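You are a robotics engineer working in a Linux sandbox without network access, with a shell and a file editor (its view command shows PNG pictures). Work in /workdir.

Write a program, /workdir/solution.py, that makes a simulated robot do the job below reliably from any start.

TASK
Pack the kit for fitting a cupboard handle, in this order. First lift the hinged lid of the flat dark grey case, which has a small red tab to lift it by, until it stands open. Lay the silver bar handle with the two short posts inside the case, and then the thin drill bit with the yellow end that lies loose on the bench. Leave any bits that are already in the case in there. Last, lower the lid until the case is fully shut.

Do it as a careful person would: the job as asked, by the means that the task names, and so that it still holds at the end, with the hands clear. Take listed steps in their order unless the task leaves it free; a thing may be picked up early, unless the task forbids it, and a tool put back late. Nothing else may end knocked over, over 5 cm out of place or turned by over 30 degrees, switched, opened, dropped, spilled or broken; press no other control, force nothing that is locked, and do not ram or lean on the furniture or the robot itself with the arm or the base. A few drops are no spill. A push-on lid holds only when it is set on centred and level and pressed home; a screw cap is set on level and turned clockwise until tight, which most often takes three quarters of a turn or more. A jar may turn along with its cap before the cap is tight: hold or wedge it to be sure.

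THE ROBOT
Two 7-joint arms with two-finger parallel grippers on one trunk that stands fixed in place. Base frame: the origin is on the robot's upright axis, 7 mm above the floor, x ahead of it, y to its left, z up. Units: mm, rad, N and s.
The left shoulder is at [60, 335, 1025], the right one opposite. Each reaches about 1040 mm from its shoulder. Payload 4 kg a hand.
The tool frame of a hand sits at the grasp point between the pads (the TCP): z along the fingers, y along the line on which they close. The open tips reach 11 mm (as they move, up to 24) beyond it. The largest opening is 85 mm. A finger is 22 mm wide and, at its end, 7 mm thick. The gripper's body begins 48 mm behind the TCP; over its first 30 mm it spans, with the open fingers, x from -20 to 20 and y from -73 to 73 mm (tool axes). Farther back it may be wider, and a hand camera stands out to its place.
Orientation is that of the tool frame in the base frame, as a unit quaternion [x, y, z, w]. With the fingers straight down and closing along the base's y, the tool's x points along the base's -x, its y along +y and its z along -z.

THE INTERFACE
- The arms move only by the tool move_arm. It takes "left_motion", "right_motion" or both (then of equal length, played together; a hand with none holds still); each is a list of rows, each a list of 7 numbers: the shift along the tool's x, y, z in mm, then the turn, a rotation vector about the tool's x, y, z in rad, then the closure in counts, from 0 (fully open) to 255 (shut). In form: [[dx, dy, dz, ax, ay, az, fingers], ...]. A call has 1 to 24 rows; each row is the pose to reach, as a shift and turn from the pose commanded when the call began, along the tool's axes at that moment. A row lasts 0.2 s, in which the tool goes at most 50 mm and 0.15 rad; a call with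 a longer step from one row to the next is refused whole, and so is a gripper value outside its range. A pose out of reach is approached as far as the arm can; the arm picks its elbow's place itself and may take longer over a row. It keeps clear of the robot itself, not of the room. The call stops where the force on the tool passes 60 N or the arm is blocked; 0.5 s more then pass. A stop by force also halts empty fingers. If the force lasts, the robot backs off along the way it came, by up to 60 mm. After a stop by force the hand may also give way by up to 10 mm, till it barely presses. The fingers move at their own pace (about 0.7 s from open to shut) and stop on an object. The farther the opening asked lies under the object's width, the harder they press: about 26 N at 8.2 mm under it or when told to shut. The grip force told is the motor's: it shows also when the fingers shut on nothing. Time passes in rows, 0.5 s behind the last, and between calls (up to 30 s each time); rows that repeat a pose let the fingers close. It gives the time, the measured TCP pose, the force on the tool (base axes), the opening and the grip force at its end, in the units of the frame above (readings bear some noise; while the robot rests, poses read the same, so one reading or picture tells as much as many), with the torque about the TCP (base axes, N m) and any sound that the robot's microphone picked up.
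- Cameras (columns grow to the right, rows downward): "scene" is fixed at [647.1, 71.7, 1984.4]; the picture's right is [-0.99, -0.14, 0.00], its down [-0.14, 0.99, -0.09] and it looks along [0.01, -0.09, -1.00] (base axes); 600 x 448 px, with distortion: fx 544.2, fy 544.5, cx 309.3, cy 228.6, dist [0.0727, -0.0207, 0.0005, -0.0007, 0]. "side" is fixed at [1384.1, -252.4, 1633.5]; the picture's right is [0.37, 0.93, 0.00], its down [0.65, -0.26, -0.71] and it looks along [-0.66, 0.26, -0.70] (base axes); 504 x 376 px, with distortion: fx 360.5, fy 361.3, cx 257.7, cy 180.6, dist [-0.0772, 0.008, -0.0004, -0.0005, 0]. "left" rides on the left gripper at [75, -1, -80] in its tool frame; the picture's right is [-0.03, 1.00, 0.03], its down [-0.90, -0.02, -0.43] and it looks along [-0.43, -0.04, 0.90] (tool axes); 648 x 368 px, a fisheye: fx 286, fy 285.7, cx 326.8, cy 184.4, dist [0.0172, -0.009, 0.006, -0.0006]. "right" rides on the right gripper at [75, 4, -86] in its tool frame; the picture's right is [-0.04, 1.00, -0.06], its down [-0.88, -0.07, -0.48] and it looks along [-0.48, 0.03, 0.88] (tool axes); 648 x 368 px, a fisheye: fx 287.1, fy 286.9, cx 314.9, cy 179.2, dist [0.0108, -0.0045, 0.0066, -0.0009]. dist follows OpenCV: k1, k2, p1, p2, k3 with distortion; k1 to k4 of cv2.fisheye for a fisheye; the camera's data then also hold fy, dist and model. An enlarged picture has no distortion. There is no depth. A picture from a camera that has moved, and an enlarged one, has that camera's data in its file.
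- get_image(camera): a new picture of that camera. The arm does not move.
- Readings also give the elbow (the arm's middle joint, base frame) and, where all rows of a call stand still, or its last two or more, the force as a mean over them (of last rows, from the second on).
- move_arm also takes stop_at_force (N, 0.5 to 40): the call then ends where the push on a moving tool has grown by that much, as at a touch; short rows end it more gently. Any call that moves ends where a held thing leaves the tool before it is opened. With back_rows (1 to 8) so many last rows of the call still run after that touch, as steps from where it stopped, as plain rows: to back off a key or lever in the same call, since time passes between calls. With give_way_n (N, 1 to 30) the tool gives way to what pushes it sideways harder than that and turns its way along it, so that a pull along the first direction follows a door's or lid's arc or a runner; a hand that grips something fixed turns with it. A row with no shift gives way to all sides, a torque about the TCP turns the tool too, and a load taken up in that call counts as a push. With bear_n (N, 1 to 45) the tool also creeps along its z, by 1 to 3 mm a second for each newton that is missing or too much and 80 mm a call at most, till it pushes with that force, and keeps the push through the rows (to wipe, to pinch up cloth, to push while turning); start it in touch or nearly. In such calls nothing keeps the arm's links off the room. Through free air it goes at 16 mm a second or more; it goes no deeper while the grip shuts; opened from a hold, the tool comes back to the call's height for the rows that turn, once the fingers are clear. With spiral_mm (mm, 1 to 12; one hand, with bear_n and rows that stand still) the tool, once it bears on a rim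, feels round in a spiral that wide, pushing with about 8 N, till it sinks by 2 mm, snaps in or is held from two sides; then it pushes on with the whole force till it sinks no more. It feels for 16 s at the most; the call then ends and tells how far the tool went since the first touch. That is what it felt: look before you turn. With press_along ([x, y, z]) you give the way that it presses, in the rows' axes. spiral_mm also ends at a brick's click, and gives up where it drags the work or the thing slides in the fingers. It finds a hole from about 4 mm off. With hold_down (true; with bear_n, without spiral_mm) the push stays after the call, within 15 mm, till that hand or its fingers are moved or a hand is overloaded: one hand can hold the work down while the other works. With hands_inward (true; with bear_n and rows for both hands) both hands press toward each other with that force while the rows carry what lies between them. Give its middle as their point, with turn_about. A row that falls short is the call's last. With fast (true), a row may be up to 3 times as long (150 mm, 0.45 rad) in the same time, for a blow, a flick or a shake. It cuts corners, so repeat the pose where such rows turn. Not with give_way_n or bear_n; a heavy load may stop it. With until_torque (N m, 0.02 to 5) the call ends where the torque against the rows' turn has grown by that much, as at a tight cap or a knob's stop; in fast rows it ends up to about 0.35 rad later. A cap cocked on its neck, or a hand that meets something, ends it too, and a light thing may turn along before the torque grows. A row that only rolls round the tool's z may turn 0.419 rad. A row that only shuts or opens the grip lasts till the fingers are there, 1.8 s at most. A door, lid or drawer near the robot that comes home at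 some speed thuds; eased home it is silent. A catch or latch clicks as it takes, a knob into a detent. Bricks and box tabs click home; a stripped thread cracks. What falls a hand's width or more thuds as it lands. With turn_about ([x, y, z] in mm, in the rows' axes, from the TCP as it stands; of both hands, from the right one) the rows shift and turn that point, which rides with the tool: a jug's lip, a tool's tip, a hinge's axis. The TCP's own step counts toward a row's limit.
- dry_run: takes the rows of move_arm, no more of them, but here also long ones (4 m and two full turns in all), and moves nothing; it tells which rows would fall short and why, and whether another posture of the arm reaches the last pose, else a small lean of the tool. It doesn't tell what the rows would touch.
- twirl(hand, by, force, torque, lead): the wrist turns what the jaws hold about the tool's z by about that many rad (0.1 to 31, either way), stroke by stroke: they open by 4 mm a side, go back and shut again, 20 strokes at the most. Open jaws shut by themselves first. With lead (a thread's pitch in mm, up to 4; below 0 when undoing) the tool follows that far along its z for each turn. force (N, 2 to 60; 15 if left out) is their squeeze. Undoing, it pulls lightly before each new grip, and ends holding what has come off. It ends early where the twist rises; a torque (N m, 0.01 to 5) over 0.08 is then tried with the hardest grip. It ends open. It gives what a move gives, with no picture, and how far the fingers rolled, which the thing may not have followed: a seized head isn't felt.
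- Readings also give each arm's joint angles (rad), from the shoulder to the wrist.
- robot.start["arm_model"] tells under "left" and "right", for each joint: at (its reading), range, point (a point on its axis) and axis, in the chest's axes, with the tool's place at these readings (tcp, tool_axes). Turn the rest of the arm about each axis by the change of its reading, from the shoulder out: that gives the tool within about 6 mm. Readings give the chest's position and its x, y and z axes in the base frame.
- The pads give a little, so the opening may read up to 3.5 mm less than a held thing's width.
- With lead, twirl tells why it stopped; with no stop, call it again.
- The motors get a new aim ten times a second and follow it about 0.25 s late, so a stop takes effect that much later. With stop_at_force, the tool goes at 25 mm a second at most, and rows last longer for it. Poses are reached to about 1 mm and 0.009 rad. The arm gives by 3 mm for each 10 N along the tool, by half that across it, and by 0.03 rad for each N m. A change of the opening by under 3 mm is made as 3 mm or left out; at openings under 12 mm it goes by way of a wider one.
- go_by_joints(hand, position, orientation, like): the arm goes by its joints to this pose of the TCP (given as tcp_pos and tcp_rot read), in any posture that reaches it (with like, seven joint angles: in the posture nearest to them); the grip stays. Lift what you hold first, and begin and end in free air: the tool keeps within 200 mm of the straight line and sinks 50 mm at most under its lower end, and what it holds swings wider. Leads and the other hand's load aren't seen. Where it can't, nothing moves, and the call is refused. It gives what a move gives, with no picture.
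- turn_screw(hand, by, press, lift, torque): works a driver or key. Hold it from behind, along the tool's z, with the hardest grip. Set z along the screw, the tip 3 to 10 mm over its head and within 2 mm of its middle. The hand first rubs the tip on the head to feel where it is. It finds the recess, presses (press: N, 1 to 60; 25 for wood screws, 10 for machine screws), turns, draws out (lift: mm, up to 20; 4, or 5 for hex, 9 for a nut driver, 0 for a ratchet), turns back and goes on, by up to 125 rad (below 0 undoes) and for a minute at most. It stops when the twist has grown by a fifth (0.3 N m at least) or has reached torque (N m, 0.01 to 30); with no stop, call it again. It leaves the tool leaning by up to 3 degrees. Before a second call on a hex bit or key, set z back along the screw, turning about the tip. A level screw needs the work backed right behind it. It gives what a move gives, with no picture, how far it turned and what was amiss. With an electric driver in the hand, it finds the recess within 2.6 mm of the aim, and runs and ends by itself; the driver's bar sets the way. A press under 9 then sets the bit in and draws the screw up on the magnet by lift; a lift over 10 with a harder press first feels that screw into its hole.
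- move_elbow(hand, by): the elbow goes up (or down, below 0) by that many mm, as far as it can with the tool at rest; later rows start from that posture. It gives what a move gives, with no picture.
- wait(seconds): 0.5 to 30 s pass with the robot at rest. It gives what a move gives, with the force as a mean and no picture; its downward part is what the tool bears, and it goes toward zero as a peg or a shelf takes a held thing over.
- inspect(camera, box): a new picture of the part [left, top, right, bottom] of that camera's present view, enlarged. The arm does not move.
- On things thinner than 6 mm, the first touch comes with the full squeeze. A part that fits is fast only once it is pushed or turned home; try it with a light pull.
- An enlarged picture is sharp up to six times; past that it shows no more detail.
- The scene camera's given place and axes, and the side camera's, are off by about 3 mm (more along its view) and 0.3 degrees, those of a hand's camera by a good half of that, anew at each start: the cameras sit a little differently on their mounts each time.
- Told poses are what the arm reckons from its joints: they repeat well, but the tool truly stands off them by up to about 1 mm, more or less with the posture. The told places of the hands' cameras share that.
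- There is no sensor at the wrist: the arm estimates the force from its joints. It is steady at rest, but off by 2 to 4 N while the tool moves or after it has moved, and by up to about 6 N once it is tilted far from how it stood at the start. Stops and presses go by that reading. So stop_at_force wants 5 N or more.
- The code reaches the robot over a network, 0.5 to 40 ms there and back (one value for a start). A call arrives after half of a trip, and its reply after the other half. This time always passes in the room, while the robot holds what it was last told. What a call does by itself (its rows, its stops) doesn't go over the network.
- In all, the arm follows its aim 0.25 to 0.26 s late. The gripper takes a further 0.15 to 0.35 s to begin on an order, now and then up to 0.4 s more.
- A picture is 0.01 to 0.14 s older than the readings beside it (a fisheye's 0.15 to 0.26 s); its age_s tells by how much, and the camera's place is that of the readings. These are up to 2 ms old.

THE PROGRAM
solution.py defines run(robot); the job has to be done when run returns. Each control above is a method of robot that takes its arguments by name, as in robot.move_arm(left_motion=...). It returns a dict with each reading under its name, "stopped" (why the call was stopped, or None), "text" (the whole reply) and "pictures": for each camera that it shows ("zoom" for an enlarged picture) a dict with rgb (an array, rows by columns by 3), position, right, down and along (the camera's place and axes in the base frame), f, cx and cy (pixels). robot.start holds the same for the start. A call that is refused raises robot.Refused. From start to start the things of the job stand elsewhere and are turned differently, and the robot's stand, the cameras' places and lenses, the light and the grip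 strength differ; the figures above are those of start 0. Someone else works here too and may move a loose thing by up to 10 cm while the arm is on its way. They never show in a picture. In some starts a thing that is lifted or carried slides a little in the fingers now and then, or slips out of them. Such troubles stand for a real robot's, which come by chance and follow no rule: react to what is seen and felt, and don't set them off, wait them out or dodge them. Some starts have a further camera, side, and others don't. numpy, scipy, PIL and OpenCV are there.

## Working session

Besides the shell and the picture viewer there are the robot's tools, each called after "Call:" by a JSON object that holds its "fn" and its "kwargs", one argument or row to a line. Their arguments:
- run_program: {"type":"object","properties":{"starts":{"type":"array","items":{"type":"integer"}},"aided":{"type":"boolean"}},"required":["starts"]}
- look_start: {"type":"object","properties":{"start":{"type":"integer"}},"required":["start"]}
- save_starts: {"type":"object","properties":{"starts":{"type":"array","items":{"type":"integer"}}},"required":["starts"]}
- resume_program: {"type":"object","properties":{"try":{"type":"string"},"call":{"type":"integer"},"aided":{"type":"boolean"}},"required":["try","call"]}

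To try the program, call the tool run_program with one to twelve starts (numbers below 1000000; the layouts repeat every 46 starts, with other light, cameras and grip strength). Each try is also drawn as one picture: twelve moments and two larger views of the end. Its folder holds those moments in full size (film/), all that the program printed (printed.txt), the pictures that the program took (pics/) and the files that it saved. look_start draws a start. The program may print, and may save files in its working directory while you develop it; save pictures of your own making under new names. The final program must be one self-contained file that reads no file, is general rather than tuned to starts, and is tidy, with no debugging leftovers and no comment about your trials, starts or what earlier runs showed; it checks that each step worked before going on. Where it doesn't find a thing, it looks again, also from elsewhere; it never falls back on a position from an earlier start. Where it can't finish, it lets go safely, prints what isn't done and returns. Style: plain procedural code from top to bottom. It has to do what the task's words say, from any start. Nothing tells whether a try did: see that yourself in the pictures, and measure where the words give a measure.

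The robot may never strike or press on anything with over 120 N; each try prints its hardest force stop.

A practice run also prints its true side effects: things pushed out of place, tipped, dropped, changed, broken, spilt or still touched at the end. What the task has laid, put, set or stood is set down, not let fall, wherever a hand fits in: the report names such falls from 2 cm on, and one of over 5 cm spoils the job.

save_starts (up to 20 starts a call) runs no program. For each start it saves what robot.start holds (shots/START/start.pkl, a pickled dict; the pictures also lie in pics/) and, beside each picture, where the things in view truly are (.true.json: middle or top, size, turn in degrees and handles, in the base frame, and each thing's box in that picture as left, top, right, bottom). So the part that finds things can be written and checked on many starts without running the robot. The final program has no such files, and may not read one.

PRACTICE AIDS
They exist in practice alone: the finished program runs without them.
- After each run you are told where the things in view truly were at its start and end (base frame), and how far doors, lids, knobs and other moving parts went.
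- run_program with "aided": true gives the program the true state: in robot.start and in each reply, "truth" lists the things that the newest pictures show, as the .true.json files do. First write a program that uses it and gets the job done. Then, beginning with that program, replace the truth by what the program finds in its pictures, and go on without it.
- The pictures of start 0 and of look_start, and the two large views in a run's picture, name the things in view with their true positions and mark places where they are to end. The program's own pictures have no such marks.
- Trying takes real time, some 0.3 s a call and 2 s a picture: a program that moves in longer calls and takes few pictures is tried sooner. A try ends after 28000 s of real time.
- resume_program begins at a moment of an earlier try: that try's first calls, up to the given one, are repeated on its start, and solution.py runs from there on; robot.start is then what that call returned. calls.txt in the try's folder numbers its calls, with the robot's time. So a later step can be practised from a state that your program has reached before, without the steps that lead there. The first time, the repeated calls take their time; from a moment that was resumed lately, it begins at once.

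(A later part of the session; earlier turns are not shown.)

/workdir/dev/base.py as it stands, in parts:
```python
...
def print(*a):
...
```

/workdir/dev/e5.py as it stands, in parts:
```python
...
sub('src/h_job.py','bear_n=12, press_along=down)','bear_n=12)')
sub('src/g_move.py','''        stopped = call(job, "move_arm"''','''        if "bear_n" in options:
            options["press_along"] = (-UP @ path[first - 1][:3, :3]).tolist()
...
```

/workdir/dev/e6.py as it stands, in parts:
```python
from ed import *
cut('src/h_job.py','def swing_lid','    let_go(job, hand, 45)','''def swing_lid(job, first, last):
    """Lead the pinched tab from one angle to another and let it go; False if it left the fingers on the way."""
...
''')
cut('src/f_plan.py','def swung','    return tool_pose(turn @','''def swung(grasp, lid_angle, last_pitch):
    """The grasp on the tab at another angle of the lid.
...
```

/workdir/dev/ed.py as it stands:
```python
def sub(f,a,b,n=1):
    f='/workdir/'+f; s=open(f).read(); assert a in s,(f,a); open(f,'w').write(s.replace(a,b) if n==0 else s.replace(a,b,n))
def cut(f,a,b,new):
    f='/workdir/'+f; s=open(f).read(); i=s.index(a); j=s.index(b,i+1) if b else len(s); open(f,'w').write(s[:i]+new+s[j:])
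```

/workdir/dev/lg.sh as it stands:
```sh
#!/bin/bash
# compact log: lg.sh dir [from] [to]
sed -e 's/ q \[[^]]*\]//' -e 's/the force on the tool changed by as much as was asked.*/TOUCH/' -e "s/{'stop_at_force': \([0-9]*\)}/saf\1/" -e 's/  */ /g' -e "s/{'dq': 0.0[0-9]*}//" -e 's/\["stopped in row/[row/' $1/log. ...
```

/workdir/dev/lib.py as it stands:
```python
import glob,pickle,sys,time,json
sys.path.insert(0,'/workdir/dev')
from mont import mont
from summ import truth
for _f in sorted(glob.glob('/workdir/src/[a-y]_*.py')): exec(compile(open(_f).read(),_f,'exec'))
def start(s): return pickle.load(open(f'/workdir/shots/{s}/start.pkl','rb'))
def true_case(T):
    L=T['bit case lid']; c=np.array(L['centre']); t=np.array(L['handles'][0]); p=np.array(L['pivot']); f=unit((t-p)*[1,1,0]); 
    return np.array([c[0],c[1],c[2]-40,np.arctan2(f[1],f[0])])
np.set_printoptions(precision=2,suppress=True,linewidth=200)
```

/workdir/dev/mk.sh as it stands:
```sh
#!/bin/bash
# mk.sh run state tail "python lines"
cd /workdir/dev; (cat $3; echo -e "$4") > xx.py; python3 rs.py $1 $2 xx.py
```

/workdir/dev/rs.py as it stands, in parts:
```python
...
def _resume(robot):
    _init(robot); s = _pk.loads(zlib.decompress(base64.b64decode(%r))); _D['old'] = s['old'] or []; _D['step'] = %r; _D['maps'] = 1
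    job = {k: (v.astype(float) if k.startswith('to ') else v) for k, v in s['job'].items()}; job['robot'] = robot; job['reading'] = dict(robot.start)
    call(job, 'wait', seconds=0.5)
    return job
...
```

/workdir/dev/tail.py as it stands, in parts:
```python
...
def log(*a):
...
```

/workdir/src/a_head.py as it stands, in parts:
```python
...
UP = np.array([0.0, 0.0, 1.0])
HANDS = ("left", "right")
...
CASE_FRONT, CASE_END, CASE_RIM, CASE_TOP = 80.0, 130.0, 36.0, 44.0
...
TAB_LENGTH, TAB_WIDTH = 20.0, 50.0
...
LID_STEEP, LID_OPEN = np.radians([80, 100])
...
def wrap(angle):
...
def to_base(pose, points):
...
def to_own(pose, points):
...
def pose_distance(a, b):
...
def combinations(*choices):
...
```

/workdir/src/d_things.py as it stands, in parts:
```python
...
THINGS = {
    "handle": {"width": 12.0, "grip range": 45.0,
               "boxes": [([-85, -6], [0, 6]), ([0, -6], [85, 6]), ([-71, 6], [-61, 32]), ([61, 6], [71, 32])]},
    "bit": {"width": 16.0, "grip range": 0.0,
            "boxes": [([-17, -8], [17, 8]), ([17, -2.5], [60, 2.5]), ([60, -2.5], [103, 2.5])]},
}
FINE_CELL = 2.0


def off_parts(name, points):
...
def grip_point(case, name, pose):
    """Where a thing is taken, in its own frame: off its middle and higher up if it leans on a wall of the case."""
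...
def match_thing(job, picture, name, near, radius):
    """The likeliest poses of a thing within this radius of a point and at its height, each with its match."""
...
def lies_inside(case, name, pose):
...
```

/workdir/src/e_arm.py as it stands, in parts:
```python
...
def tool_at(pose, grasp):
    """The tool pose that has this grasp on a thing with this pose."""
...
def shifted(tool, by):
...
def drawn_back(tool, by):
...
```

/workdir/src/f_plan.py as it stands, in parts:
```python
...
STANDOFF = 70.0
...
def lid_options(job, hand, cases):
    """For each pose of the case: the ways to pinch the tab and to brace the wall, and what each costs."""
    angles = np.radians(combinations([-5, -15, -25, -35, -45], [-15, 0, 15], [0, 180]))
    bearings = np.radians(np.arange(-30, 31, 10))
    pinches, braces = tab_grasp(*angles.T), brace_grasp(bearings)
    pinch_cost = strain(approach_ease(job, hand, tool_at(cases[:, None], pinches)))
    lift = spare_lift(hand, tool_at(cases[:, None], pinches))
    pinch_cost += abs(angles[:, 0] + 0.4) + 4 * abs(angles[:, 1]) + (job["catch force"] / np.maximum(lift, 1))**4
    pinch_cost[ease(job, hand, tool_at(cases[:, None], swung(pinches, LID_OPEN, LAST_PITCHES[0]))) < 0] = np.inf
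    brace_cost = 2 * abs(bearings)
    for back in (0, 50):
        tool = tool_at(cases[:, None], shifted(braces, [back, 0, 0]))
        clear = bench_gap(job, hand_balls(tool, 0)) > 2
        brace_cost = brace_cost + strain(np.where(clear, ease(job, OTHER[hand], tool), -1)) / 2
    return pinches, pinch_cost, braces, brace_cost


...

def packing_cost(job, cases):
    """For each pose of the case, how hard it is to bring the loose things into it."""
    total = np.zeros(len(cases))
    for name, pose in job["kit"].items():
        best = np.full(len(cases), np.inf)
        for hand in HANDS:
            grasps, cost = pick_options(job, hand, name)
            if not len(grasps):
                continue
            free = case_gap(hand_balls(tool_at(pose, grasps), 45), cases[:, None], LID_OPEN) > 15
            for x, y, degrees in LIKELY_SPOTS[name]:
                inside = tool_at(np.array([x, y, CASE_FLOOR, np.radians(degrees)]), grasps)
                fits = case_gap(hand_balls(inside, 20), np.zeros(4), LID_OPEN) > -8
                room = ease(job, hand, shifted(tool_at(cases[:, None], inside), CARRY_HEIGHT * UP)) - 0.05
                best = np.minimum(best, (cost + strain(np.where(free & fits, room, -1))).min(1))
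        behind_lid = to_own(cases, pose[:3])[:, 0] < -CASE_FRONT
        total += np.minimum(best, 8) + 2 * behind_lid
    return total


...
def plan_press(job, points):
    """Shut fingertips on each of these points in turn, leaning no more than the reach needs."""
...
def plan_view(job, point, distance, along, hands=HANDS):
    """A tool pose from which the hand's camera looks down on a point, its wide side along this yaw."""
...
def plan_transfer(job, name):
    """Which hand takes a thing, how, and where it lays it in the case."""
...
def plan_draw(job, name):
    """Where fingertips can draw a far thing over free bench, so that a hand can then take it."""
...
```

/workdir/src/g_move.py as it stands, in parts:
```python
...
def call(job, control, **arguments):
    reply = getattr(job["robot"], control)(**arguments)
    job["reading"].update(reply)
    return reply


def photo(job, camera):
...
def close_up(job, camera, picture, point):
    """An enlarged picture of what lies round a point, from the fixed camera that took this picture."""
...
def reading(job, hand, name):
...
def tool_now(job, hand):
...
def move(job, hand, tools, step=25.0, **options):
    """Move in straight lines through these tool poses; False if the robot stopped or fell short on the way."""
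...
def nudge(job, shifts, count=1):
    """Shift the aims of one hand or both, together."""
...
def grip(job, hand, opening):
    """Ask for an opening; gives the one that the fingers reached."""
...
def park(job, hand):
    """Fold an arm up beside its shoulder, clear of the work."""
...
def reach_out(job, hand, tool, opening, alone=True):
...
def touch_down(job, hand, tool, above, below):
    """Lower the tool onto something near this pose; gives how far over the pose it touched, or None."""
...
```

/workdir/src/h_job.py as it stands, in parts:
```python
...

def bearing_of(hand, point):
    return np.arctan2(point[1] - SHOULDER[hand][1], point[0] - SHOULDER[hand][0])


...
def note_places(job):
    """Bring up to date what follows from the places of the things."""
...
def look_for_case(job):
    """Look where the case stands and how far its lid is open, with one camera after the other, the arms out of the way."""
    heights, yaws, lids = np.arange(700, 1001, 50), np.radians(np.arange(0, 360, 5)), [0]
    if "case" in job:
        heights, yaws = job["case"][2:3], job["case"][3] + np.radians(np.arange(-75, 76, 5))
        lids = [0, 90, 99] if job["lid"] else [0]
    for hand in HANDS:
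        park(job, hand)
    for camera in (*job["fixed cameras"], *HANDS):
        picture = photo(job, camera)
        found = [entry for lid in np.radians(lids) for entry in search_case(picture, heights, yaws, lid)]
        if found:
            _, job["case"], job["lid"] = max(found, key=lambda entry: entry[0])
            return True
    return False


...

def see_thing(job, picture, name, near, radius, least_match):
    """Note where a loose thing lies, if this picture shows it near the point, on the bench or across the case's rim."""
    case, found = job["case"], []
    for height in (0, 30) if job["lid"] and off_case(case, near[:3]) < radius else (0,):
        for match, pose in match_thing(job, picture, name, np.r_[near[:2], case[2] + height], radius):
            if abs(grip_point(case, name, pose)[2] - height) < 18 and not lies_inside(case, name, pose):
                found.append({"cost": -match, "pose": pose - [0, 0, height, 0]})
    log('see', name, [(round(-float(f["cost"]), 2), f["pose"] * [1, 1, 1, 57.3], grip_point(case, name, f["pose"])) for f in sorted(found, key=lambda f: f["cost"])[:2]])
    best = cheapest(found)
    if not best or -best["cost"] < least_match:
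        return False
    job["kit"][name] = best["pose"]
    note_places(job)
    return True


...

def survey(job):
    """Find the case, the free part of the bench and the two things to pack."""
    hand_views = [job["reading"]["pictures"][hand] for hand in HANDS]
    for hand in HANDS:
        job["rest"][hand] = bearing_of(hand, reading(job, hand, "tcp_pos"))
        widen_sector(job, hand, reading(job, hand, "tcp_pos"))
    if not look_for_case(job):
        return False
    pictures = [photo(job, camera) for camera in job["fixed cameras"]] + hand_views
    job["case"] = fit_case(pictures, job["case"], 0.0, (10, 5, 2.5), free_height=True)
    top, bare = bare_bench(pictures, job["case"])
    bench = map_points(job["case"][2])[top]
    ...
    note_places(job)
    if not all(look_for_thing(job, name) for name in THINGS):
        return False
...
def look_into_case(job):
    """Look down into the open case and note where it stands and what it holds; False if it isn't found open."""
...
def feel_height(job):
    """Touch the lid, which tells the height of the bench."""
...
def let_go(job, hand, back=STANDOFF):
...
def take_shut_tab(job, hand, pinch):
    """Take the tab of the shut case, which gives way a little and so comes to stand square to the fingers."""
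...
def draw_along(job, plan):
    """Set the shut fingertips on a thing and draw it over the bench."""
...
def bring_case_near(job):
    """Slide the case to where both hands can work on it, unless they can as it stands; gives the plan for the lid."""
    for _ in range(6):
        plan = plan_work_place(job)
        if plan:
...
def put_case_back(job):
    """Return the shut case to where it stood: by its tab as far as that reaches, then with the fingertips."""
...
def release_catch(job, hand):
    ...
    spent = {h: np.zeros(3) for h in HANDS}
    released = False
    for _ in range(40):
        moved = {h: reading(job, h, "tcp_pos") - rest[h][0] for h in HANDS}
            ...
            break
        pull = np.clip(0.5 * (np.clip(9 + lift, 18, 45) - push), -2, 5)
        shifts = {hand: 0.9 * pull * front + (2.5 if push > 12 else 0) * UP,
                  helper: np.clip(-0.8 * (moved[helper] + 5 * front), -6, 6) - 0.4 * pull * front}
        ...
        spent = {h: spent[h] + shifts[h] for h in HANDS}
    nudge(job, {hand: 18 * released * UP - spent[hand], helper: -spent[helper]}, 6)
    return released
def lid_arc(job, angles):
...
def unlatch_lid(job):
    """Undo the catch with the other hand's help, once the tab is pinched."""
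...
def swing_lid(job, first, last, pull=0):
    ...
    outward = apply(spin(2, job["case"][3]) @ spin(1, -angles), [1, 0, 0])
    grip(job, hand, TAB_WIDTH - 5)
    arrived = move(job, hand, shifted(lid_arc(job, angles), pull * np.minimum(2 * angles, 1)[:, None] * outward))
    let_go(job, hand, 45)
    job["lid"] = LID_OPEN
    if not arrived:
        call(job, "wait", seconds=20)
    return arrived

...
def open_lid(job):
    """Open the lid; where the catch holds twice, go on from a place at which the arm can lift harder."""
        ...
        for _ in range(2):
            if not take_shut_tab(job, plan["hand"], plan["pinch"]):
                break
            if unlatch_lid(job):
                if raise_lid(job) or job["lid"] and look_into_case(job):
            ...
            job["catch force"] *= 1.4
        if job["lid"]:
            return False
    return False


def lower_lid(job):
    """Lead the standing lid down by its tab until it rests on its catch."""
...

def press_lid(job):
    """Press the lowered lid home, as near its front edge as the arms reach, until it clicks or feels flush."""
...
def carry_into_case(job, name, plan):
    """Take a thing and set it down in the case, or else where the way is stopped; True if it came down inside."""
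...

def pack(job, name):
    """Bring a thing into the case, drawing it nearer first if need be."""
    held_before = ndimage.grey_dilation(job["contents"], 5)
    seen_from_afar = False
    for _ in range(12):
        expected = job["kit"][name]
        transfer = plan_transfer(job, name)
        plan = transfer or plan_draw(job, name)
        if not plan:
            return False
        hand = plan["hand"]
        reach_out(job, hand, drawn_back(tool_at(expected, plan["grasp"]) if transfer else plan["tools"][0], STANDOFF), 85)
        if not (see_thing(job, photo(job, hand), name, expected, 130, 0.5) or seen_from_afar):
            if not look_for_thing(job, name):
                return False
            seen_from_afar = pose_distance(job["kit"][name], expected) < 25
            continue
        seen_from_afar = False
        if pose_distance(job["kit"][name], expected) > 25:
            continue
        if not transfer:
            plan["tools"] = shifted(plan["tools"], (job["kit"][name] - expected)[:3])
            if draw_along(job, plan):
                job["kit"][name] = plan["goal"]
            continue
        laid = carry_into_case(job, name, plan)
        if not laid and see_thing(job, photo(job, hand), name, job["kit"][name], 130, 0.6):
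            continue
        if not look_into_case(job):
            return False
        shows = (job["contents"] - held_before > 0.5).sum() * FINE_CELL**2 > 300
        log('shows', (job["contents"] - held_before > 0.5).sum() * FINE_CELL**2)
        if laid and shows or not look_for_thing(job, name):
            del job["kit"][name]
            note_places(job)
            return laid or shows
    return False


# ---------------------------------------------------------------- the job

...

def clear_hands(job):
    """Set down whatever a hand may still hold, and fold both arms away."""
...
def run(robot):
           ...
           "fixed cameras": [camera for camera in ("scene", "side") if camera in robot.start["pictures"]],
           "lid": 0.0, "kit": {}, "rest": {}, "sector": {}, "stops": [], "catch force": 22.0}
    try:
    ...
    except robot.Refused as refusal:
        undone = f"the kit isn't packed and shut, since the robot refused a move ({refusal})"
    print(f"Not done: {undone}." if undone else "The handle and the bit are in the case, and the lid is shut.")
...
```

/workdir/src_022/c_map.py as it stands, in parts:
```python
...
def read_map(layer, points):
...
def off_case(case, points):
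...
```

```bash
cd /workdir; W=190 dev/lg.sh runs/034_start32 | awk '/^ 4[3-7] move|^ 5[2-7] |^ 8[0-5] move|^ 11[2-5] move|^ 14[6-9] |^lift|PIC|release/' | sed -n 8,200p | sed 's/ H \[.*//' | head -100
```

```text
 PIC 8 right T case [ 735. 95. 859. -101.] lid -0.0
 PIC 9 left T case [542. 194. 859. -88.] lid -0.0
lift 0.0 push 0.0 [0. 0. 0.] [0. 0. 0.] [0. 0. 0.]
lift 2.6 push 4.7 [ 0.8 -0.9 -0.4] [ 0.9 3.5 -0.5] [-2.6 -4.8 1.5]
lift 2.7 push 9.3 [ 1.8 -1.3 -1. ] [ 1.7 2.9 -0.9] [-2.2 -9.3 1.9]
lift 2.4 push 12.8 [ 2.5 -2. -1.6] [ 2.4 2.7 -1.2] [ -1.3 -12.8 1.2]
lift 1.1 push 14.3 [ 2.3 -4.6 1. ] [ 1.9 4.5 -0.7] [ 1.3 -14.3 1.1]
 43 move l n1 t95 [545.8 99.7 917.2] F [-2.5 17.7 -7.1] w 50.1 20.1 
 43 move r n1 t95 [544.9 88. 887.2] F [ 3.2 -16.8 -0.9] w 0.0 10.1 
lift 2.8 push 15.5 [ 1.8 -5.2 2.5] [1.2 4.7 0.3] [ 2.7 -15.4 0.7]
 44 move l n1 t96 [545.1 97.9 919.4] F [-2.2 17.1 -7.2] w 50.1 19.7 
 44 move r n1 t96 [543.9 88.3 888.4] F [ 3.8 -16.3 -0.3] w 0.0 9.6 
lift 2.9 push 15.0 [ 1.1 -7. 4.7] [0.2 5. 1.5] [ 3.3 -14.9 1.3]
 45 move l n1 t96 [545.2 98.2 919.7] F [-2.7 19.2 -9.9] w 50.1 20.2 
 45 move r n1 t96 [544. 88.7 888.5] F [ 3. -18.3 1.8] w 0.0 10.3 
lift 5.6 push 16.9 [ 1.2 -6.7 5. ] [0.3 5.4 1.6] [ 2.5 -16.9 3.4]
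 46 move l n1 t97 [544.9 93.9 927.8] F [-3.4 15. -3.1] w 49.5 18.9 
 46 move r n1 t97 [543. 89.6 883.6] F [ 4.3 -13.8 -0.8] w 0.0 9.8 
lift -1.2 push 12.5 [ 0.9 -11. 13.1] [-0.7 6.3 -3.3] [ 3.8 -12.4 0.8]
 47 move l n6 t98 [544.7 96.2 931.8] F [-0.4 1.8 -0.1] w 39.6 0.1 ['stopped in row 4 (left hand): the held thing left the tool; the commanded pose is now the measured one']
 47 move r n6 t98 [540.7 91.4 886.6] F [-0.1 0.7 -1.1] w 0.0 15.0 ['stopped in row 4 (left hand): the held thing left the tool; the commanded pose is now the measured one']
release_catch ['left'] -> True case [542. 195.1 859. -88.8] real 244
 52 move l n24 t120 [ 540.2 257.3 1092.8] F [ 0.1 0.3 -1.4] w 44.7 0.1 
 53 move l n7 t122 [ 539.5 297.1 1093. ] F [ 0.6 0.1 -1.8] w 44.7 0.0 
 54 move l n1 t124 [ 539.5 297.2 1093.1] F [ 0.5 0. -1.8] w 62.7 0.1 
 55 move l n3 t125 [ 539.4 327.4 1125.3] F [ 0.3 0.8 -2.1] w 62.7 0.1 
 PIC 10 left T case [540. 203. 859. -89.] lid 2.5
 57 go_b l n0 t129 [ 234.5 496.6 1166.2] F [ 0.1 0.1 -1. ] w 62.7 0.0  
 PIC 11 scene T case [540. 203. 859. -89.] lid 2.5
 PIC 12 left T case [540. 203. 859. -89.] lid 2.5
lift 0.0 push 0.0 [0. 0. 0.] [0. 0. 0.] [0. 0. 0.]
lift -2.0 push 0.1 [ 0.4 -3.8 -0.1] [0.1 6.6 0.2] [-0.1 -0.1 0.8]
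lift 0.5 push 1.8 [ 0.1 -7.3 0.1] [0.3 5.7 0.6] [-0.5 -1.8 2.2]
lift -0.5 push 4.9 [ 0.7 -8.7 -0.7] [ 0.8 4.6 -0.3] [-0.4 -4.9 1.9]
lift 0.1 push 9.7 [ 1.4 -9.5 -1.2] [ 1.6 3.6 -0.8] [-0.7 -9.7 2.4]
lift 0.6 push 13.5 [ 1.9 -10.5 -1.1] [ 2.1 3.1 -0.6] [ -0.1 -13.5 2.6]
lift 0.3 push 17.6 [ 2. -10.8 -0.4] [2. 3. 0.3] [ 1.8 -17.6 2.8]
lift 3.6 push 19.7 [ 1.8 -10.4 0.5] [1.9 3.3 1.1] [ 2. -19.7 5.2]
lift 5.8 push 19.9 [ 1. -10. 1.5] [1. 4.1 2.2] [ 3.1 -19.9 7.3]
lift 9.0 push 20.0 [ 0.5 -9.1 2. ] [0.3 4.8 2.9] [ 4. -20. 9.8]
lift 12.9 push 19.8 [-0.3 -8.6 2.6] [0.1 5.7 3.3] [ 2.4 -19.8 13.7]
 80 move l n1 t163 [539.9 92.1 918. ] F [ -2.4 20.1 -21. ] w 49.5 19.5 
 80 move r n1 t163 [540.3 85.7 890.1] F [ 3.3 -20. 16. ] w 0.0 15.0 
lift 17.0 push 19.6 [-0.5 -8.3 2.7] [-0.2 6.1 3.3] [ 2.8 -19.6 17.6]
 81 move l n1 t164 [539.9 92.7 917.4] F [ -0.3 20.3 -23.2] w 49.5 19.9 
 81 move r n1 t164 [540. 86.3 889.2] F [ 1. -21.3 19.2] w 0.0 15.0 
lift 19.2 push 20.9 [-0.5 -7.7 2.1] [-0.5 6.7 2.4] [ 0.5 -20.9 20.8]
 82 move l n1 t165 [539.2 93.8 916.6] F [ 1.7 20.1 -24. ] w 49.5 19.3 
 82 move r n1 t165 [539.1 87.5 888. ] F [ -0.6 -20.5 20.7] w 0.0 15.4 
lift 20.0 push 20.1 [-1.2 -6.6 1.3] [-1.4 7.9 1.2] [ -1.1 -20.1 22.3]
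 83 move l n1 t166 [539.1 94. 916.6] F [ 3.6 19.9 -24.2] w 49.5 19.8 
 83 move r n1 t166 [539. 87.8 887.5] F [ -1.6 -19.5 21.3] w 0.0 14.9 
lift 20.2 push 19.1 [-1.3 -6.4 1.3] [-1.5 8.2 0.7] [ -2.1 -19.1 22.9]
 84 move l n1 t167 [538.8 94. 916.3] F [-0.3 0.3 -2.1] w 49.5 19.7 ['stops so far: 1', 'stopped in row 1 (left hand): the arm was blocked (hand on the other arm); the commanded pose is now t
 84 move r n1 t167 [539.1 88.1 887.6] F [ 0.1 -1.6 1.1] w 0.0 15.3 ['stops so far: 1', 'stopped in row 1 (left hand): the arm was blocked (hand on the other arm); the commanded pose is now t
release_catch ['left'] -> False case [540.7 190.9 859. -90.2] real 414
 85 move r n9 t169 [540.2 34.2 926.7] F [ 0. 1.4 -1.8] w 0.0 15.5 ['stops so far: 1']
 PIC 13 left T case [540. 197. 859. -90.] lid 2.5
lift 0.0 push 0.0 [0. 0. 0.] [0. 0. 0.] [0. 0. 0.]
lift 0.8 push -0.8 [-0.8 -5.1 0.9] [0.4 5.8 0.6] [ 1.2 0.8 -0.2]
lift 1.9 push 0.8 [ 0. -7.4 0.8] [-0.3 5.9 1.1] [ 1.6 -0.8 -0.1]
lift 3.1 push 4.9 [ 1. -8.2 -0.5] [ 0.3 5.3 -0.5] [ 0. -4.9 1. ]
lift 2.8 push 9.6 [ 2.1 -9.5 -1.1] [ 1.4 4.2 -1. ] [-0.7 -9.6 1. ]
lift 3.0 push 13.7 [ 2.2 -10.5 -1.1] [ 1.3 3.3 -0.9] [ 0.2 -13.7 1. ]
lift 3.8 push 17.0 [ 2.1 -10.6 -0.2] [1.4 3.4 0.2] [ -0.4 -17. 1.2]
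lift 5.4 push 18.0 [ 2. -10.4 1.4] [1.5 3.4 1.8] [ 1.1 -18. 2.7]
lift 9.5 push 20.0 [ 2.1 -10.1 1.8] [1.6 3.8 2.1] [ 0.4 -20. 6.1]
lift 12.3 push 20.3 [ 1.2 -9.3 2.2] [0.8 5.2 2.8] [ 1.9 -20.3 9.3]
lift 15.1 push 20.8 [ 1. -9. 2.4] [0.5 5.5 2.9] [ 1. -20.8 13. ]
lift 18.9 push 21.7 [ 0.9 -8.8 2.1] [0.2 5.9 2.6] [ 0.2 -21.7 16.5]
lift 19.6 push 21.6 [ 0.1 -7.8 1.7] [-0.9 6.9 1.6] [ -0.1 -21.6 18.4]
 112 move l n1 t210 [539.1 89. 916.7] F [ 3. 22.2 -22.9] w 49.5 19.8 ['stops so far: 1']
 112 move r n1 t210 [537.1 82.5 886.7] F [ -1.8 -22.3 19.2] w 0.0 14.7 ['stops so far: 1']
lift 20.8 push 21.7 [ 0.1 -7.3 1.5] [-0.6 7.6 1.1] [ -1.3 -21.7 19.9]
 113 move l n1 t211 [538.9 89. 917.1] F [ 4.4 22.5 -24.4] w 49.5 19.8 ['stops so far: 1']
 113 move r n1 t211 [537. 82.8 886.9] F [ -4.1 -22.2 20.5] w 0.0 14.9 ['stops so far: 1']
lift 22.3 push 21.7 [-0.1 -7.3 1.9] [-0.7 7.9 1.3] [ -3.6 -21.6 21.2]
 114 move l n1 t212 [538.7 89.3 917.6] F [-0.4 1.7 -1.4] w 49.5 20.1 ['stops so far: 2', 'stopped in row 1 (left hand): the arm was blocked (hand on the other arm); the commanded pose is now
 114 move r n1 t212 [536.5 83.3 887.7] F [ 0.9 -1.6 -0.7] w 0.0 15.1 ['stops so far: 2', 'stopped in row 1 (left hand): the arm was blocked (hand on the other arm); the commanded pose is now
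release_catch ['left'] -> False case [539.9 186.1 859. -91. ] real 550
 115 move r n9 t215 [537.2 30.1 926.1] F [ 1.4 1.3 -1.9] w 0.0 15.3 ['stops so far: 2']
 PIC 14 left T case [541. 190. 859. -91.] lid 2.5
lift 0.0 push 0.0 [0. 0. 0.] [0. 0. 0.] [0. 0. 0.]
lift 0.5 push 1.4 [ 0.8 -3. 0.1] [1.1 5. 0.2] [ 0.2 -1.4 -0.2]
lift -0.1 push 4.8 [ 1.1 -5. -0.1] [ 1.3 4. -0.3] [ 1.2 -4.8 0.3]
lift -0.5 push 9.9 [ 1.4 -5.9 0.2] [ 1.9 3.3 -0.2] [ 1.2 -9.9 0.3]
lift -1.0 push 14.2 [ 1.8 -6.3 0.1] [ 2.2 3.1 -0.2] [ 1.5 -14.2 1. ]
lift 1.8 push 17.0 [ 2.2 -6.4 0.7] [ 2.3 2.9 -0.2] [ 2.1 -17. 1.9]
lift 2.1 push 18.3 [ 2.3 -8.5 3.7] [ 2.1 3.5 -0.2] [ 2.9 -18.4 1.9]
lift 2.9 push 17.3 [ 1.3 -8.6 5.5] [ 0.6 4.9 -0.2] [ 5.2 -17.4 1.9]
lift 3.0 push 17.2 [ 0.7 -9.1 8.2] [ 0.2 5.3 -0.2] [ 5.2 -17.3 1.6]
lift 2.7 push 16.2 [ 0.3 -11. 11. ] [-0.1 6.3 -0.1] [ 5.1 -16.3 1.3]
lift 3.4 push 14.1 [ 0.2 -11.3 12.8] [-0.2 6.3 0. ] [ 6. -14.2 -0.3]
lift 2.9 push 14.2 [ 0. -13.2 15.5] [-0.5 6.3 0. ] [ 5.7 -14.3 -0.6]
release_catch ['left'] -> True case [541.8 193.5 859. -91.1] real 706
 146 move l n24 t284 [ 540.6 143.3 1040. ] F [ 0. 1.6 -3.8] w 49.5 18.5 ['stops so far: 2']
 147 move l n24 t287 [ 542.2 195.1 1078.5] F [ 1.3 -1.1 -1.9] w 44.7 0.0 ['stops so far: 2', 'stopped in row 13 (left hand): the held thing left the tool; the commanded pose is now the measu
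 148 move l n1 t288 [ 541.9 195. 1078.1] F [ 0.6 -0.3 -2.6] w 62.7 0.0 ['stops so far: 2']
 149 move l n4 t289 [ 542. 215.4 1119.2] F [ 0.5 0.9 -2.5] w 63.3 0.1 ['stops so far: 2']
 PIC 15 left T case [542. 194. 859. -90.] lid 69.3
```

```bash
cd /workdir; cat > dev/lag2.py <<'E'
import sys,re,numpy as np,pickle,os
for d in sys.argv[1:]:
    L=open(d+'/log.txt').read().split('\n'); o=[]
    for i,l in enumerate(L):
        if l.startswith('take_shut_tab'): C=np.array(l.split('case [')[1].split(']')[0].split(),float); g=L[i-1].split(' w ')[1].split()[1] if ' w ' in L[i-1] else ''
        if l.startswith('lift'):
            v=[np.array(x.split(),float) for x in re.findall(r'\[([^]]*)\]',l)]; f=np.array([np.cos(C[3]/57.3),np.sin(C[3]/57.3),0])
            o.append((v[0]@f-v[1]@f-5,float(l.split()[3]),float(l.split()[1]),v[0][2]-v[1][2]))
        if l.startswith('release_catch'):
            s=''
            if os.path.exists(d+'/state_raise.pkl'):
                p=pickle.load(open(d+'/state_raise.pkl','rb'))['job']['lifting']; s='pitch %.0f skew %.0f bear %.0f'%tuple(np.degrees(np.arcsin([p['pinch'][0,2],p['pinch'][1,2],p['brace'][1,2]/.883])))
            print(d.split('/')[-1].replace('start',''),g,s,' '.join('%.0f/%.0f/%.0f/%.0f'%e for e in o if e[1]>9)); break
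E
echo "off/push/lift/dz"; python3 dev/lag2.py runs/034_* runs/027_*; grep -l click runs/034_*/log.txt | wc -l; grep -h "heard" runs/034_start2[89]/log.txt runs/024_start11/log.txt | sed 's/ q \[[^]]*\]//' | cut -c1-200
```

```text
off/push/lift/dz
034_28 28.8 pitch 35 skew 0 bear 0 -2/10/2/-0 -2/14/2/-0 -2/16/3/-1 -2/19/5/-1 -2/20/8/0 -2/19/10/0 -1/18/0/16 -1/18/1/18
034_29 39.8 pitch 35 skew 0 bear 0 -1/9/2/0 -1/13/3/0 -1/16/4/-0 -1/19/6/-0 -1/20/8/0 -1/19/11/1 0/17/-0/17 1/16/-0/18
034_31 43.4 pitch 35 skew 0 bear 0 -3/10/-0/-0 -3/16/1/-0 -3/18/2/2 -2/18/-1/6 -2/20/-2/8 -2/20/-2/9 -3/20/-1/11 -3/19/-2/13
034_32 19.6 pitch 45 skew 0 bear -10 -1/9/3/-0 -0/13/2/-0 4/14/1/2 5/16/3/2 7/15/3/3 7/17/6/3 12/12/-1/16
034_33 26.7 pitch 35 skew 0 bear 0 -0/9/1/0 0/14/0/0 0/16/2/0 -0/18/4/1 0/20/6/1 1/18/1/13 1/18/-2/15 1/18/-2/17
034_34 36.7 pitch 35 skew 0 bear 0 -2/13/4/-0 -2/17/5/-0 -1/16/3/3 -1/20/0/9 -1/18/0/11 -0/18/-0/12 1/18/-1/14
034_35 36.4 pitch 35 skew 0 bear 0 -1/11/3/-0 -1/14/3/-1 -1/18/4/-0 -1/18/-2/8 -1/18/-0/9 -1/20/-0/11 -1/21/-1/11 -1/20/0/12
034_36 21.7 pitch 45 skew 0 bear 0 -3/12/-2/0 -2/18/-1/0 2/19/-0/0 2/19/1/1 3/18/2/1 3/18/4/2 4/16/-1/15 5/16/-1/16 4/15/-0/16
034_37 26.0 pitch 45 skew 0 bear 0 -1/15/1/-1 -1/17/3/-0 -1/18/3/-0 -0/20/-2/10 -1/20/-1/11 -0/19/-1/12 -1/19/-0/13 -1/19/-1/14
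034_39 20.6 pitch 35 skew 0 bear 0 -1/10/-0/-0 -1/15/-1/-0 -1/18/2/-0 -1/20/4/0 -0/18/-3/11 -0/18/-3/12 -0/18/-2/13 -0/18/-3/14
034_41 32.3 pitch 35 skew 0 bear 0 -2/10/2/-0 -2/14/2/-1 -2/16/2/-1 -2/18/6/-1 -2/20/7/0 -2/20/10/0 -2/20/-2/15 -2/20/0/16
034_42 26.8 pitch 45 skew 0 bear 0 -4/12/-1/-0 -4/17/-1/-0 -4/19/-1/-0 -3/19/0/0 -0/19/1/2 -0/18/4/2 1/17/-2/15 1/16/-1/16
027_20 23.8 pitch 35 skew 0 bear 0 -0/10/1/-0 -1/14/1/-1 -0/19/4/-0 -0/19/5/0 0/19/-3/11 0/19/-3/12 0/18/-3/14 0/18/-2/16
027_23 24.3 pitch 35 skew 0 bear 0 -0/15/1/-1 0/17/3/-0 0/18/5/-0 0/19/7/0 1/19/-1/13 1/19/0/14 1/18/0/16
027_24 20.7 pitch 35 skew 0 bear 0 -1/9/2/-0 -0/14/2/-1 -0/18/5/0 -0/20/6/0 -0/20/9/1 2/17/-2/15 2/16/-1/17 2/16/-1/20
027_26 27.3 pitch 45 skew 0 bear 0 -2/10/-2/-0 -2/16/-1/-0 -2/19/-0/-1 -2/21/2/-0 -2/22/4/0 -2/20/6/0 -1/19/0/13 -1/18/-2/15 -1/17/-2/16
9
  108 move l n6 t250 [545.7 166.9 920.9] F [-5.5  1.5 20.6] w 0.0 29.8 {'bear_n': 20} ['heard: click']
  167 move l n10 t381 [565.8 166.8 920.7] F [-0.2  0.2  2.4] w 0.0 28.0 {'stop_at_force': 7} ['heard: click', "stopped in row 8 (left hand): the force on the tool changed by as much as was asked; the 
```

```bash
cd /workdir; for d in runs/025_start13 runs/025_start19 runs/025_start14; do sed -n '/STEP feel/,/STEP open/p' $d/log.txt | sed 's/  */ /g' | cut -c1-150; grep "PIC 1 " $d/log.txt | cut -c1-60; done; python3 dev/lag.py runs/034_* | cut -c1-70
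```

```text
=== STEP feel
 10 go_b r n0 t27 [816.1 -29. 976.8] F [-3.1 -0.6 2.5] w 85.1 0.1 q [ 0.4 0.9 -0. 0.9 0. 0.8 -0. ] {'dq': 0.01} 
 11 move r n1 t30 [816. -29. 977.3] F [-3. -0.7 2.7] w 0.0 32.6 q [ 0.4 0.9 -0. 0.9 0. 0.8 -0. ] 
 12 move r n4 t31 [853.2 -13.7 939.2] F [-2.4 -2.9 1.6] w 0.0 33.0 q [ 0.4 1. -0. 0.7 0. 0.8 -0. ] 
 13 move r n14 t34 [853.1 -14.6 919.3] F [-2.2 -2.2 3.1] w 0.0 31.3 q [ 0.4 1.1 -0. 0.7 0. 0.8 -0. ] {'stop_at_force': 7} ["stopped in row 11 (right h
 14 move r n3 t35 [816.1 -27.8 977. ] F [-0.8 -0.7 1.8] w 0.0 32.9 q [ 0.4 0.9 -0. 0.8 0. 0.8 -0. ] 
feel_height [] -> True case [857.7 -12.2 849.3 171.9] real 68
=== STEP open
  PIC 1 scene T case [857.  -9. 852. 172.] lid -0.0 H [ 657.
=== STEP feel
 10 go_b l n0 t27 [766.1 219.2 987.1] F [ 0.9 0.7 -2.1] w 85.0 0.1 q [-0.2 0.9 0. 0.7 -0. 1.3 0. ] {'dq': 0.04} 
 11 move l n1 t29 [766.1 219.2 987. ] F [ 0.7 0.8 -1.7] w 0.0 30.1 q [-0.2 0.9 0. 0.8 -0. 1.3 0. ] 
 12 move l n4 t30 [783.9 216.5 939.4] F [ 1.4 -1.8 -1.9] w 0.0 29.4 q [-0.2 0.9 0. 0.7 -0. 1.2 0. ] 
 13 move l n14 t33 [783.4 216.5 920.4] F [ 1.7 -1.5 -0.9] w 0.0 26.6 q [-0.2 0.9 0. 0.8 -0. 1.1 0. ] {'stop_at_force': 7} ["stopped in row 10 (left ha
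 14 move l n3 t34 [765.7 220. 986.8] F [ 0.2 -2.2 -2.4] w 0.0 30.0 q [-0.2 0.9 0. 0.8 -0. 1.3 0. ] 
feel_height [] -> True case [779.6 217.3 850.4 190.9] real 69
=== STEP open
  PIC 1 scene T case [ 781.  218.  852. -169.] lid -0.0 H [ 
=== STEP feel
 11 go_b l n0 t28 [835.7 327.3 979.2] F [ 0.1 -0.3 1.2] w 85.2 0.1 q [-0. 0.8 0. 0.9 -0. 0.9 0. ] {'dq': 0.01} 
 12 move l n1 t30 [835.5 326.8 979.3] F [0.1 0.2 1.2] w 0.0 20.7 q [-0. 0.8 0. 0.9 -0. 0.8 0. ] 
 13 move l n4 t31 [869.3 326.3 939.1] F [-0.8 -1.8 0.4] w 0.0 20.9 q [-0. 1. 0. 0.8 -0. 0.9 0. ] 
 14 move l n14 t34 [870.6 326.8 919.6] F [-0.4 -1.3 0.3] w 0.0 16.1 q [-0. 1. 0. 0.8 -0. 0.8 0. ] {'stop_at_force': 7} ["stopped in row 11 (left hand)
 15 move l n3 t36 [835.1 326.8 980. ] F [-1.1 -0.4 0.3] w 0.0 21.1 q [-0. 0.8 0. 0.9 -0. 0.9 0. ] 
feel_height [] -> True case [872.6 326.6 849.3 261.7] real 71
=== STEP open
  PIC 1 scene T case [875. 325. 850. -99.] lid -0.0 H [917. 
034_start28 off -0.8 push 17.7 slid 2 dz 0.3 lid 98.9 Fz ['1.', '6.5',
034_start29 off 0.6 push 16.4 slid 1 dz 0.1 lid 99.1 Fz ['-2.', '-6.6'
034_start31 off -2.5 push 19.4 slid 4 dz 1.2 lid 98.8 Fz ['-0.7', '2.5
034_start32 off 12.3 push 12.5 slid -8 dz 0.0 lid 2.5 Fz ['-0.4', '-1.
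034_start33 off 1.0 push 18.0 slid -2 dz 0.8 lid 98.1 Fz ['1.6', '4.3'
034_start34 off 0.6 push 18.0 slid -0 dz -0.5 lid 99.1 Fz ['0.6', '-6.
034_start35 off -1.2 push 20.3 slid 2 dz -0.3 lid 99.0 Fz ['-3.3', '-3
034_start36 off 4.0 push 14.8 slid -3 dz -1.1 lid 97.1 Fz ['0.2', '7.9
034_start37 off -0.7 push 18.6 slid -2 dz 0.1 lid 96.6 Fz ['-0.6', '5.
034_start39 off -0.1 push 17.7 slid 1 dz -0.3 lid 99.5 Fz ['-0.4', '-5
034_start41 off -1.5 push 20.2 slid 1 dz 0.0 lid 97.4 Fz ['0.9', '7.1'
034_start42 off 0.6 push 16.0 slid -3 dz -0.3 lid 96.3 Fz ['-0.5', '8.
```

```bash
cd /workdir/dev; python3 - <<'E'
from ed import *
sub('src/f_plan.py','pinch_cost += abs(angles[:, 0] + 0.4) + 4','pinch_cost += 8 * (angles[:, 0] + 0.4)**2 + 4')
sub('src/g_move.py','''    job["reading"].update(reply)
''','''    job["reading"].update(reply)
    job["latched"] |= "click" in reply["text"]
''')
sub('src/h_job.py','lids = [0, 90, 99] if job["lid"] else [0]','lids = [0] if job["latched"] else [0, 90, 99]')
cut('src/h_job.py','def see_thing','def survey','''def sighting(job, picture, name, near, radius):
    """The best match and pose of a thing near a point, on the bench or across the rim; its last pose is favoured."""
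    case, found = job["case"], [(0.0, None)]
    for height in (0, 30) if job["lid"] and off_case(case, near[:3]) < radius + 100 else (0,):
        for match, pose in match_thing(job, picture, name, np.r_[near[:2], case[2] + height], radius):
            if abs(grip_point(case, name, pose)[2] - height) < 18 and not lies_inside(case, name, pose):
                expected = name in job["kit"] and pose_distance(pose, job["kit"][name]) < 25
                found.append((match + 0.15 * expected, pose - [0, 0, height, 0]))
    log('see', name, [(round(float(m), 2), p * [1, 1, 1, 57.3], grip_point(case, name, p)[::2]) for m, p in sorted(found[1:], key=lambda f: -f[0])[:2]])
    return best_match(found)


def note_thing(job, name, match, pose, least_match=0.6):
    if match > least_match:
        job["kit"][name] = pose
        note_places(job)
    return match > least_match


def see_thing(job, hand, name):
    """Look for a thing with this hand's camera, round the place where it was last."""
    return note_thing(job, name, *sighting(job, photo(job, hand), name, job["kit"][name], 130))


def look_for_thing(job, name):
    """Look over the bench with the fixed cameras, and closer at whatever looks like the thing."""
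    for hand in HANDS:
        park(job, hand)
    found = [(0.0, None)]
    for camera in job["fixed cameras"]:
        picture = photo(job, camera)
        for _, guess in match_thing(job, picture, name, job["case"], 700)[:5]:
            if best_match(found)[0] < 0.72 and not lies_inside(job["case"], name, guess):
                found.append(sighting(job, close_up(job, camera, picture, guess[:3]), name, guess, 40))
    return note_thing(job, name, *best_match(found))


def search_bench(job, name):
    """Look for a thing with a hand's camera, from place to place."""
    for point in job["case"][:3] + combinations([0, -200, 200], [0, -250, 250, -500, 500], [0]):
        plan = read_map(job["to edge"], point) > 0 and plan_view(job, point, 220, np.pi / 2)
        if plan and reach_out(job, plan["hand"], plan["tool"], 85):
            if note_thing(job, name, *sighting(job, photo(job, plan["hand"]), name, point, 250)):
                return True
    return False


''')
sub('src/h_job.py','def note_thing(job, name, match, pose, least_match=0.6):\n    if match > least_match:','def note_thing(job, name, match, pose):\n    if match > LEAST_MATCH:')
sub('src/h_job.py','return match > least_match','return match > LEAST_MATCH')
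sub('src/d_things.py','FINE_CELL = 2.0\n','FINE_CELL = 2.0\nLEAST_MATCH = 0.6\n')
sub('src/h_job.py','def bearing_of','''def best_match(found):
    return max(found, key=lambda entry: entry[0])


def bearing_of''')
sub('src/h_job.py','job["lid"] = max(found, key=lambda entry: entry[0])','job["lid"] = best_match(found)')
sub('src/h_job.py','all(look_for_thing(job, name) for name in THINGS)','all(look_for_thing(job, name) or search_bench(job, name) for name in THINGS)')
sub('src/h_job.py','''    released = False
    for _ in range(40):''','''    least_push = np.clip(0.7 * reading(job, hand, "finger_force"), 15, 18)
    released = False
    for _ in range(40):''')
sub('src/h_job.py','np.clip(9 + lift, 18, 45)','np.clip(9 + lift, least_push, 45)')
sub('src/h_job.py','(2.5 if push > 12 else 0)','(2.5 if push > 11 else 0)')
sub('src/h_job.py','''    nudge(job, {hand: 18 * released''','''    job["latched"] = not released
    nudge(job, {hand: 18 * released''')
sub('src/h_job.py','''    grip(job, hand, TAB_WIDTH - 5)
    arrived = move(job, hand, shifted(lid_arc(job, angles), pull * np.minimum(2 * angles, 1)[:, None] * outward))
    let_go(job, hand, 45)
    job["lid"] = LID_OPEN
    if not arrived:
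        call(job, "wait", seconds=20)
    return arrived''','''    tools = shifted(lid_arc(job, angles), pull * np.minimum(2 * angles, 1)[:, None] * outward)
    arrived = grip(job, hand, TAB_WIDTH - 6) > TAB_WIDTH - 4.5 and move(job, hand, tools)
    let_go(job, hand, 45)
    job["lid"] = LID_OPEN
    if not arrived:
        call(job, "wait", seconds=5)
    return arrived''')
sub('src/h_job.py','pull=7','pull=6')
sub('src/h_job.py','''            if not take_shut_tab(job, plan["hand"], plan["pinch"]):
                break
            if unlatch_lid(job):''','''            ajar = not (job["latched"] or press_lid(job, forces=()))
            if not take_shut_tab(job, plan["hand"], shifted(plan["pinch"], 7 * ajar * UP)):
                break
            if ajar or unlatch_lid(job):''')
cut('src/h_job.py','def press_lid','# -----','''def press_lid(job, forces=(20, 32, 45)):
    """Feel the lowered lid as near its front edge as the arms reach, and press with these forces until it is flush."""
    plans = (plan_press(job, to_base(job["case"], [[x, 0, CASE_TOP]])) for x in (CASE_FRONT - 18, 30, 0))
    plan = next(filter(None, plans), None)
    if not plan:
        return False
    hand, tool = plan["hand"], plan["tools"][0]
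    if not reach_out(job, hand, drawn_back(tool, STANDOFF), 0):
        return False
    over = touch_down(job, hand, tool, 20, 10)
    for force in forces:
        if over is None or over < (3.5 if job["latched"] else 1.5):
            break
        move(job, hand, [tool_now(job, hand)] * 6, bear_n=force)
        log('pressed', over, tool_now(job, hand)[2, 3] - tool[2, 3])
        move(job, hand, [shifted(tool, 30 * UP)], step=10)
        over = touch_down(job, hand, tool, 14, 10)
    log('flush', over)
    move(job, hand, [shifted(tool, 20 * UP), drawn_back(tool, STANDOFF + 20)], step=15)
    return over is not None and over < 3.5


def shut_lid(job):
    for _ in range(2):
        if (not job["lid"] or lower_lid(job)) and press_lid(job):
            return True
        if not look_for_case(job):
            break
    return False


''')
cut('src/h_job.py','def pack','def clear_hands','''def pack(job, name):
    """Bring a thing into the case, drawing it nearer first if need be."""
    held_before = ndimage.grey_dilation(job["contents"], 5)
    confirmed = False
    for _ in range(12):
        expected = job["kit"][name]
        transfer = plan_transfer(job, name)
        plan = transfer or plan_draw(job, name)
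        if plan:
            first = tool_at(expected, plan["grasp"]) if transfer else plan["tools"][0]
            reach_out(job, plan["hand"], drawn_back(first, STANDOFF), 85)
        if not (plan and (see_thing(job, plan["hand"], name) or confirmed)):
            if confirmed or not (look_for_thing(job, name) or search_bench(job, name)):
                return False
            confirmed = pose_distance(job["kit"][name], expected) < 25
            continue
        confirmed = False
        if pose_distance(job["kit"][name], expected) > 25:
            continue
        if not transfer:
            plan["tools"] = shifted(plan["tools"], (job["kit"][name] - expected)[:3])
            if draw_along(job, plan):
                job["kit"][name] = plan["goal"]
            continue
        laid = carry_into_case(job, name, plan)
        if not laid and see_thing(job, plan["hand"], name):
            continue
        if not look_into_case(job):
            return False
        shows = (job["contents"] - held_before > 0.5).sum() * FINE_CELL**2 > 300
        log('shows', (job["contents"] - held_before > 0.5).sum() * FINE_CELL**2)
        if not (laid and shows) and look_for_thing(job, name):
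            continue
        if laid or shows:
            del job["kit"][name]
            note_places(job)
            return True
        if not search_bench(job, name):
            break
    return False


# ---------------------------------------------------------------- the job

def take_steps(job):
    """Take the steps in their order and give what isn't done; a second round may stand the case at a handier place."""
    if not (survey(job) and feel_height(job)):
        return ["nothing is packed, since the case, the handle or the bit wasn't found within reach"]
    for _ in range(2):
        if not open_lid(job):
            break
        packed = all(pack(job, name) for name in list(job["kit"]))
        if not shut_lid(job) or packed:
            break
    undone = [f"the {name} isn't in the case" for name in job["kit"]]
    if "home" in job and not put_case_back(job):
        undone.append("the case isn't back at its place")
    if job["lid"] or not press_lid(job):
        undone.append("the lid isn't fully shut")
    return undone


''')
sub('src/h_job.py','''    for _ in range(6):
        hand = next(iter(job["out"]), None)''','''    if job["lid"]:
        return pose_distance(job["case"], job["home"]) < 22
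    for _ in range(6):
        hand = next(iter(job["out"]), None)''')
sub('src/h_job.py','"lid": 0.0, "kit"','"lid": 0.0, "latched": True, "kit"')
cut('src/h_job.py','        undone = f"the kit','    clear_hands(job)','''        undone = [f"the kit isn't packed and shut, since the robot refused a move ({refusal})"]
    print(f"Not done: {'; '.join(undone)}." if undone else "The handle and the bit are in the case, and the lid is shut.")
''')
sub('dev/rs.py',"job['robot'] = robot;","job['robot'] = robot; job.setdefault('latched', not job['lid']);")
E
grep -n "wait" ../src/*.py; ./build.sh dev/tail.py
```

```text
../src/h_job.py:340:        call(job, "wait", seconds=5)
1600 solution.py
```

```bash
cd /workdir/dev; python3 - <<'E'
from ed import *
sub('src/h_job.py','seconds=5','seconds=20')
sub('src/h_job.py','grip(job, hand, TAB_WIDTH - 6) > TAB_WIDTH - 4.5','grip(job, hand, TAB_WIDTH - 5) > TAB_WIDTH - 4')
E
cat > ways.py <<'E'
from lib import *
for d in sys.argv[1:]:
  for name in THINGS:
    try: s=pickle.load(open(f'{d}/state_{name}.pkl','rb'))
    except: continue
    job={k:(v.astype(float) if k.startswith('to ') else v) for k,v in s['job'].items()}; p=plan_transfer(job,name)
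    if not p: continue
    c=job['case']; w=p['way']; i=np.argmax(off_case(c,w[:,:3])<10)
    print(d[-7:],name,s['calls'],p['hand'],'cross at',to_own(c,w[i,:3])[:2].round(),np.degrees(wrap(w[i,3]-c[3])).round(),'straddle pts',sum(grip_point(c,name,q)[2]>0 for q in w))
E
python3 ways.py ../runs/034_*; ./mk.sh 034_start29 handle x3.py "WANT=25; NAME='handle'"
```

```text
start29 handle 61 left cross at [88. 83.] 87.0 straddle pts 4
start29 bit 75 left cross at [81. 99.] -102.0 straddle pts 4
start31 handle 63 right cross at [90. 22.] 63.0 straddle pts 11
start31 bit 81 left cross at [89. 74.] -90.0 straddle pts 0
start32 handle 165 right cross at [77.  8.] 97.0 straddle pts 2
start32 bit 182 left cross at [77. 80.] -100.0 straddle pts 3
start33 handle 62 right cross at [88. 47.] 92.0 straddle pts 1
start33 bit 84 left cross at [88. 91.] -98.0 straddle pts 2
start34 bit 89 left cross at [ 89. 113.] -121.0 straddle pts 11
start35 handle 62 right cross at [84. 17.] 84.0 straddle pts 7
start35 bit 80 left cross at [ 83. 120.] -71.0 straddle pts 6
start36 handle 64 right cross at [83. -4.] 97.0 straddle pts 3
start36 bit 81 left cross at [83. 32.] -98.0 straddle pts 3
start39 handle 61 left cross at [87. 69.] 62.0 straddle pts 16
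start39 bit 75 left cross at [85. 82.] -131.0 straddle pts 8
start41 handle 63 right cross at [80. 19.] 84.0 straddle pts 3
start41 bit 80 right cross at [ 76. 112.] -74.0 straddle pts 2
start42 handle 62 right cross at [79.  6.] 90.0 straddle pts 1
1623 solution.py
call 61
```

```bash
cd /workdir; dev/mk.sh 034_start39 handle x3.py "WANT=15; NAME='handle'"
```

```text
1623 solution.py
call 61
```

Call:
{"fn": "resume_program", "kwargs": {
  "try": "034_start39",
  "call": 61,
  "aided": true
}}

```text
start 39: the program ran to its end; ended at 559 s after 207 calls; force stops 0; side effects: bit case was pushed out of place; picture: runs/035_start39/film.png
truly, at the start (base frame, mm): bit case lid middle [540.0, 408.0, 890.0], turned to -0.0 degrees (shut 0.0, open 100.0); bar handle middle [770.0, 84.0, 856.0], turned -87.0 degrees; bit case top [540.0, 410.0, 854.0], turned -16.0 degrees; drill bit middle [565.0, -158.0, 858.0], turned 4.0 degrees; bit case middle [540.0, 410.0, 868.0], turned -16.0 degrees
truly, at the end (base frame, mm): bit case lid middle [544.0, 332.0, 976.0], turned to 99.5 degrees (shut 0.0, open 100.0); bar handle middle [595.0, 100.0, 868.0], turned -25.0 degrees; bit case top [541.0, 242.0, 854.0], turned -2.0 degrees; drill bit middle [565.0, -158.0, 858.0], turned 4.0 degrees; drill bit middle [532.0, 259.0, 861.0], turned -2.0 degrees; drill bit middle [553.0, 293.0, 861.0], turned -2.0 degrees; drill bit middle [551.0, 224.0, 861.0], turned -2.0 degrees; bit case middle [541.0, 242.0, 868.0], turned -2.0 degrees; screw box middle [-56.0, 628.0, 1237.0], turned 4.0 degrees
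truly, parts that move: bit case lid turns from 0 (shut) to 100 (open) degrees: -0 at the start, -0 to 100 on the way, 99.5 at the end
False
```

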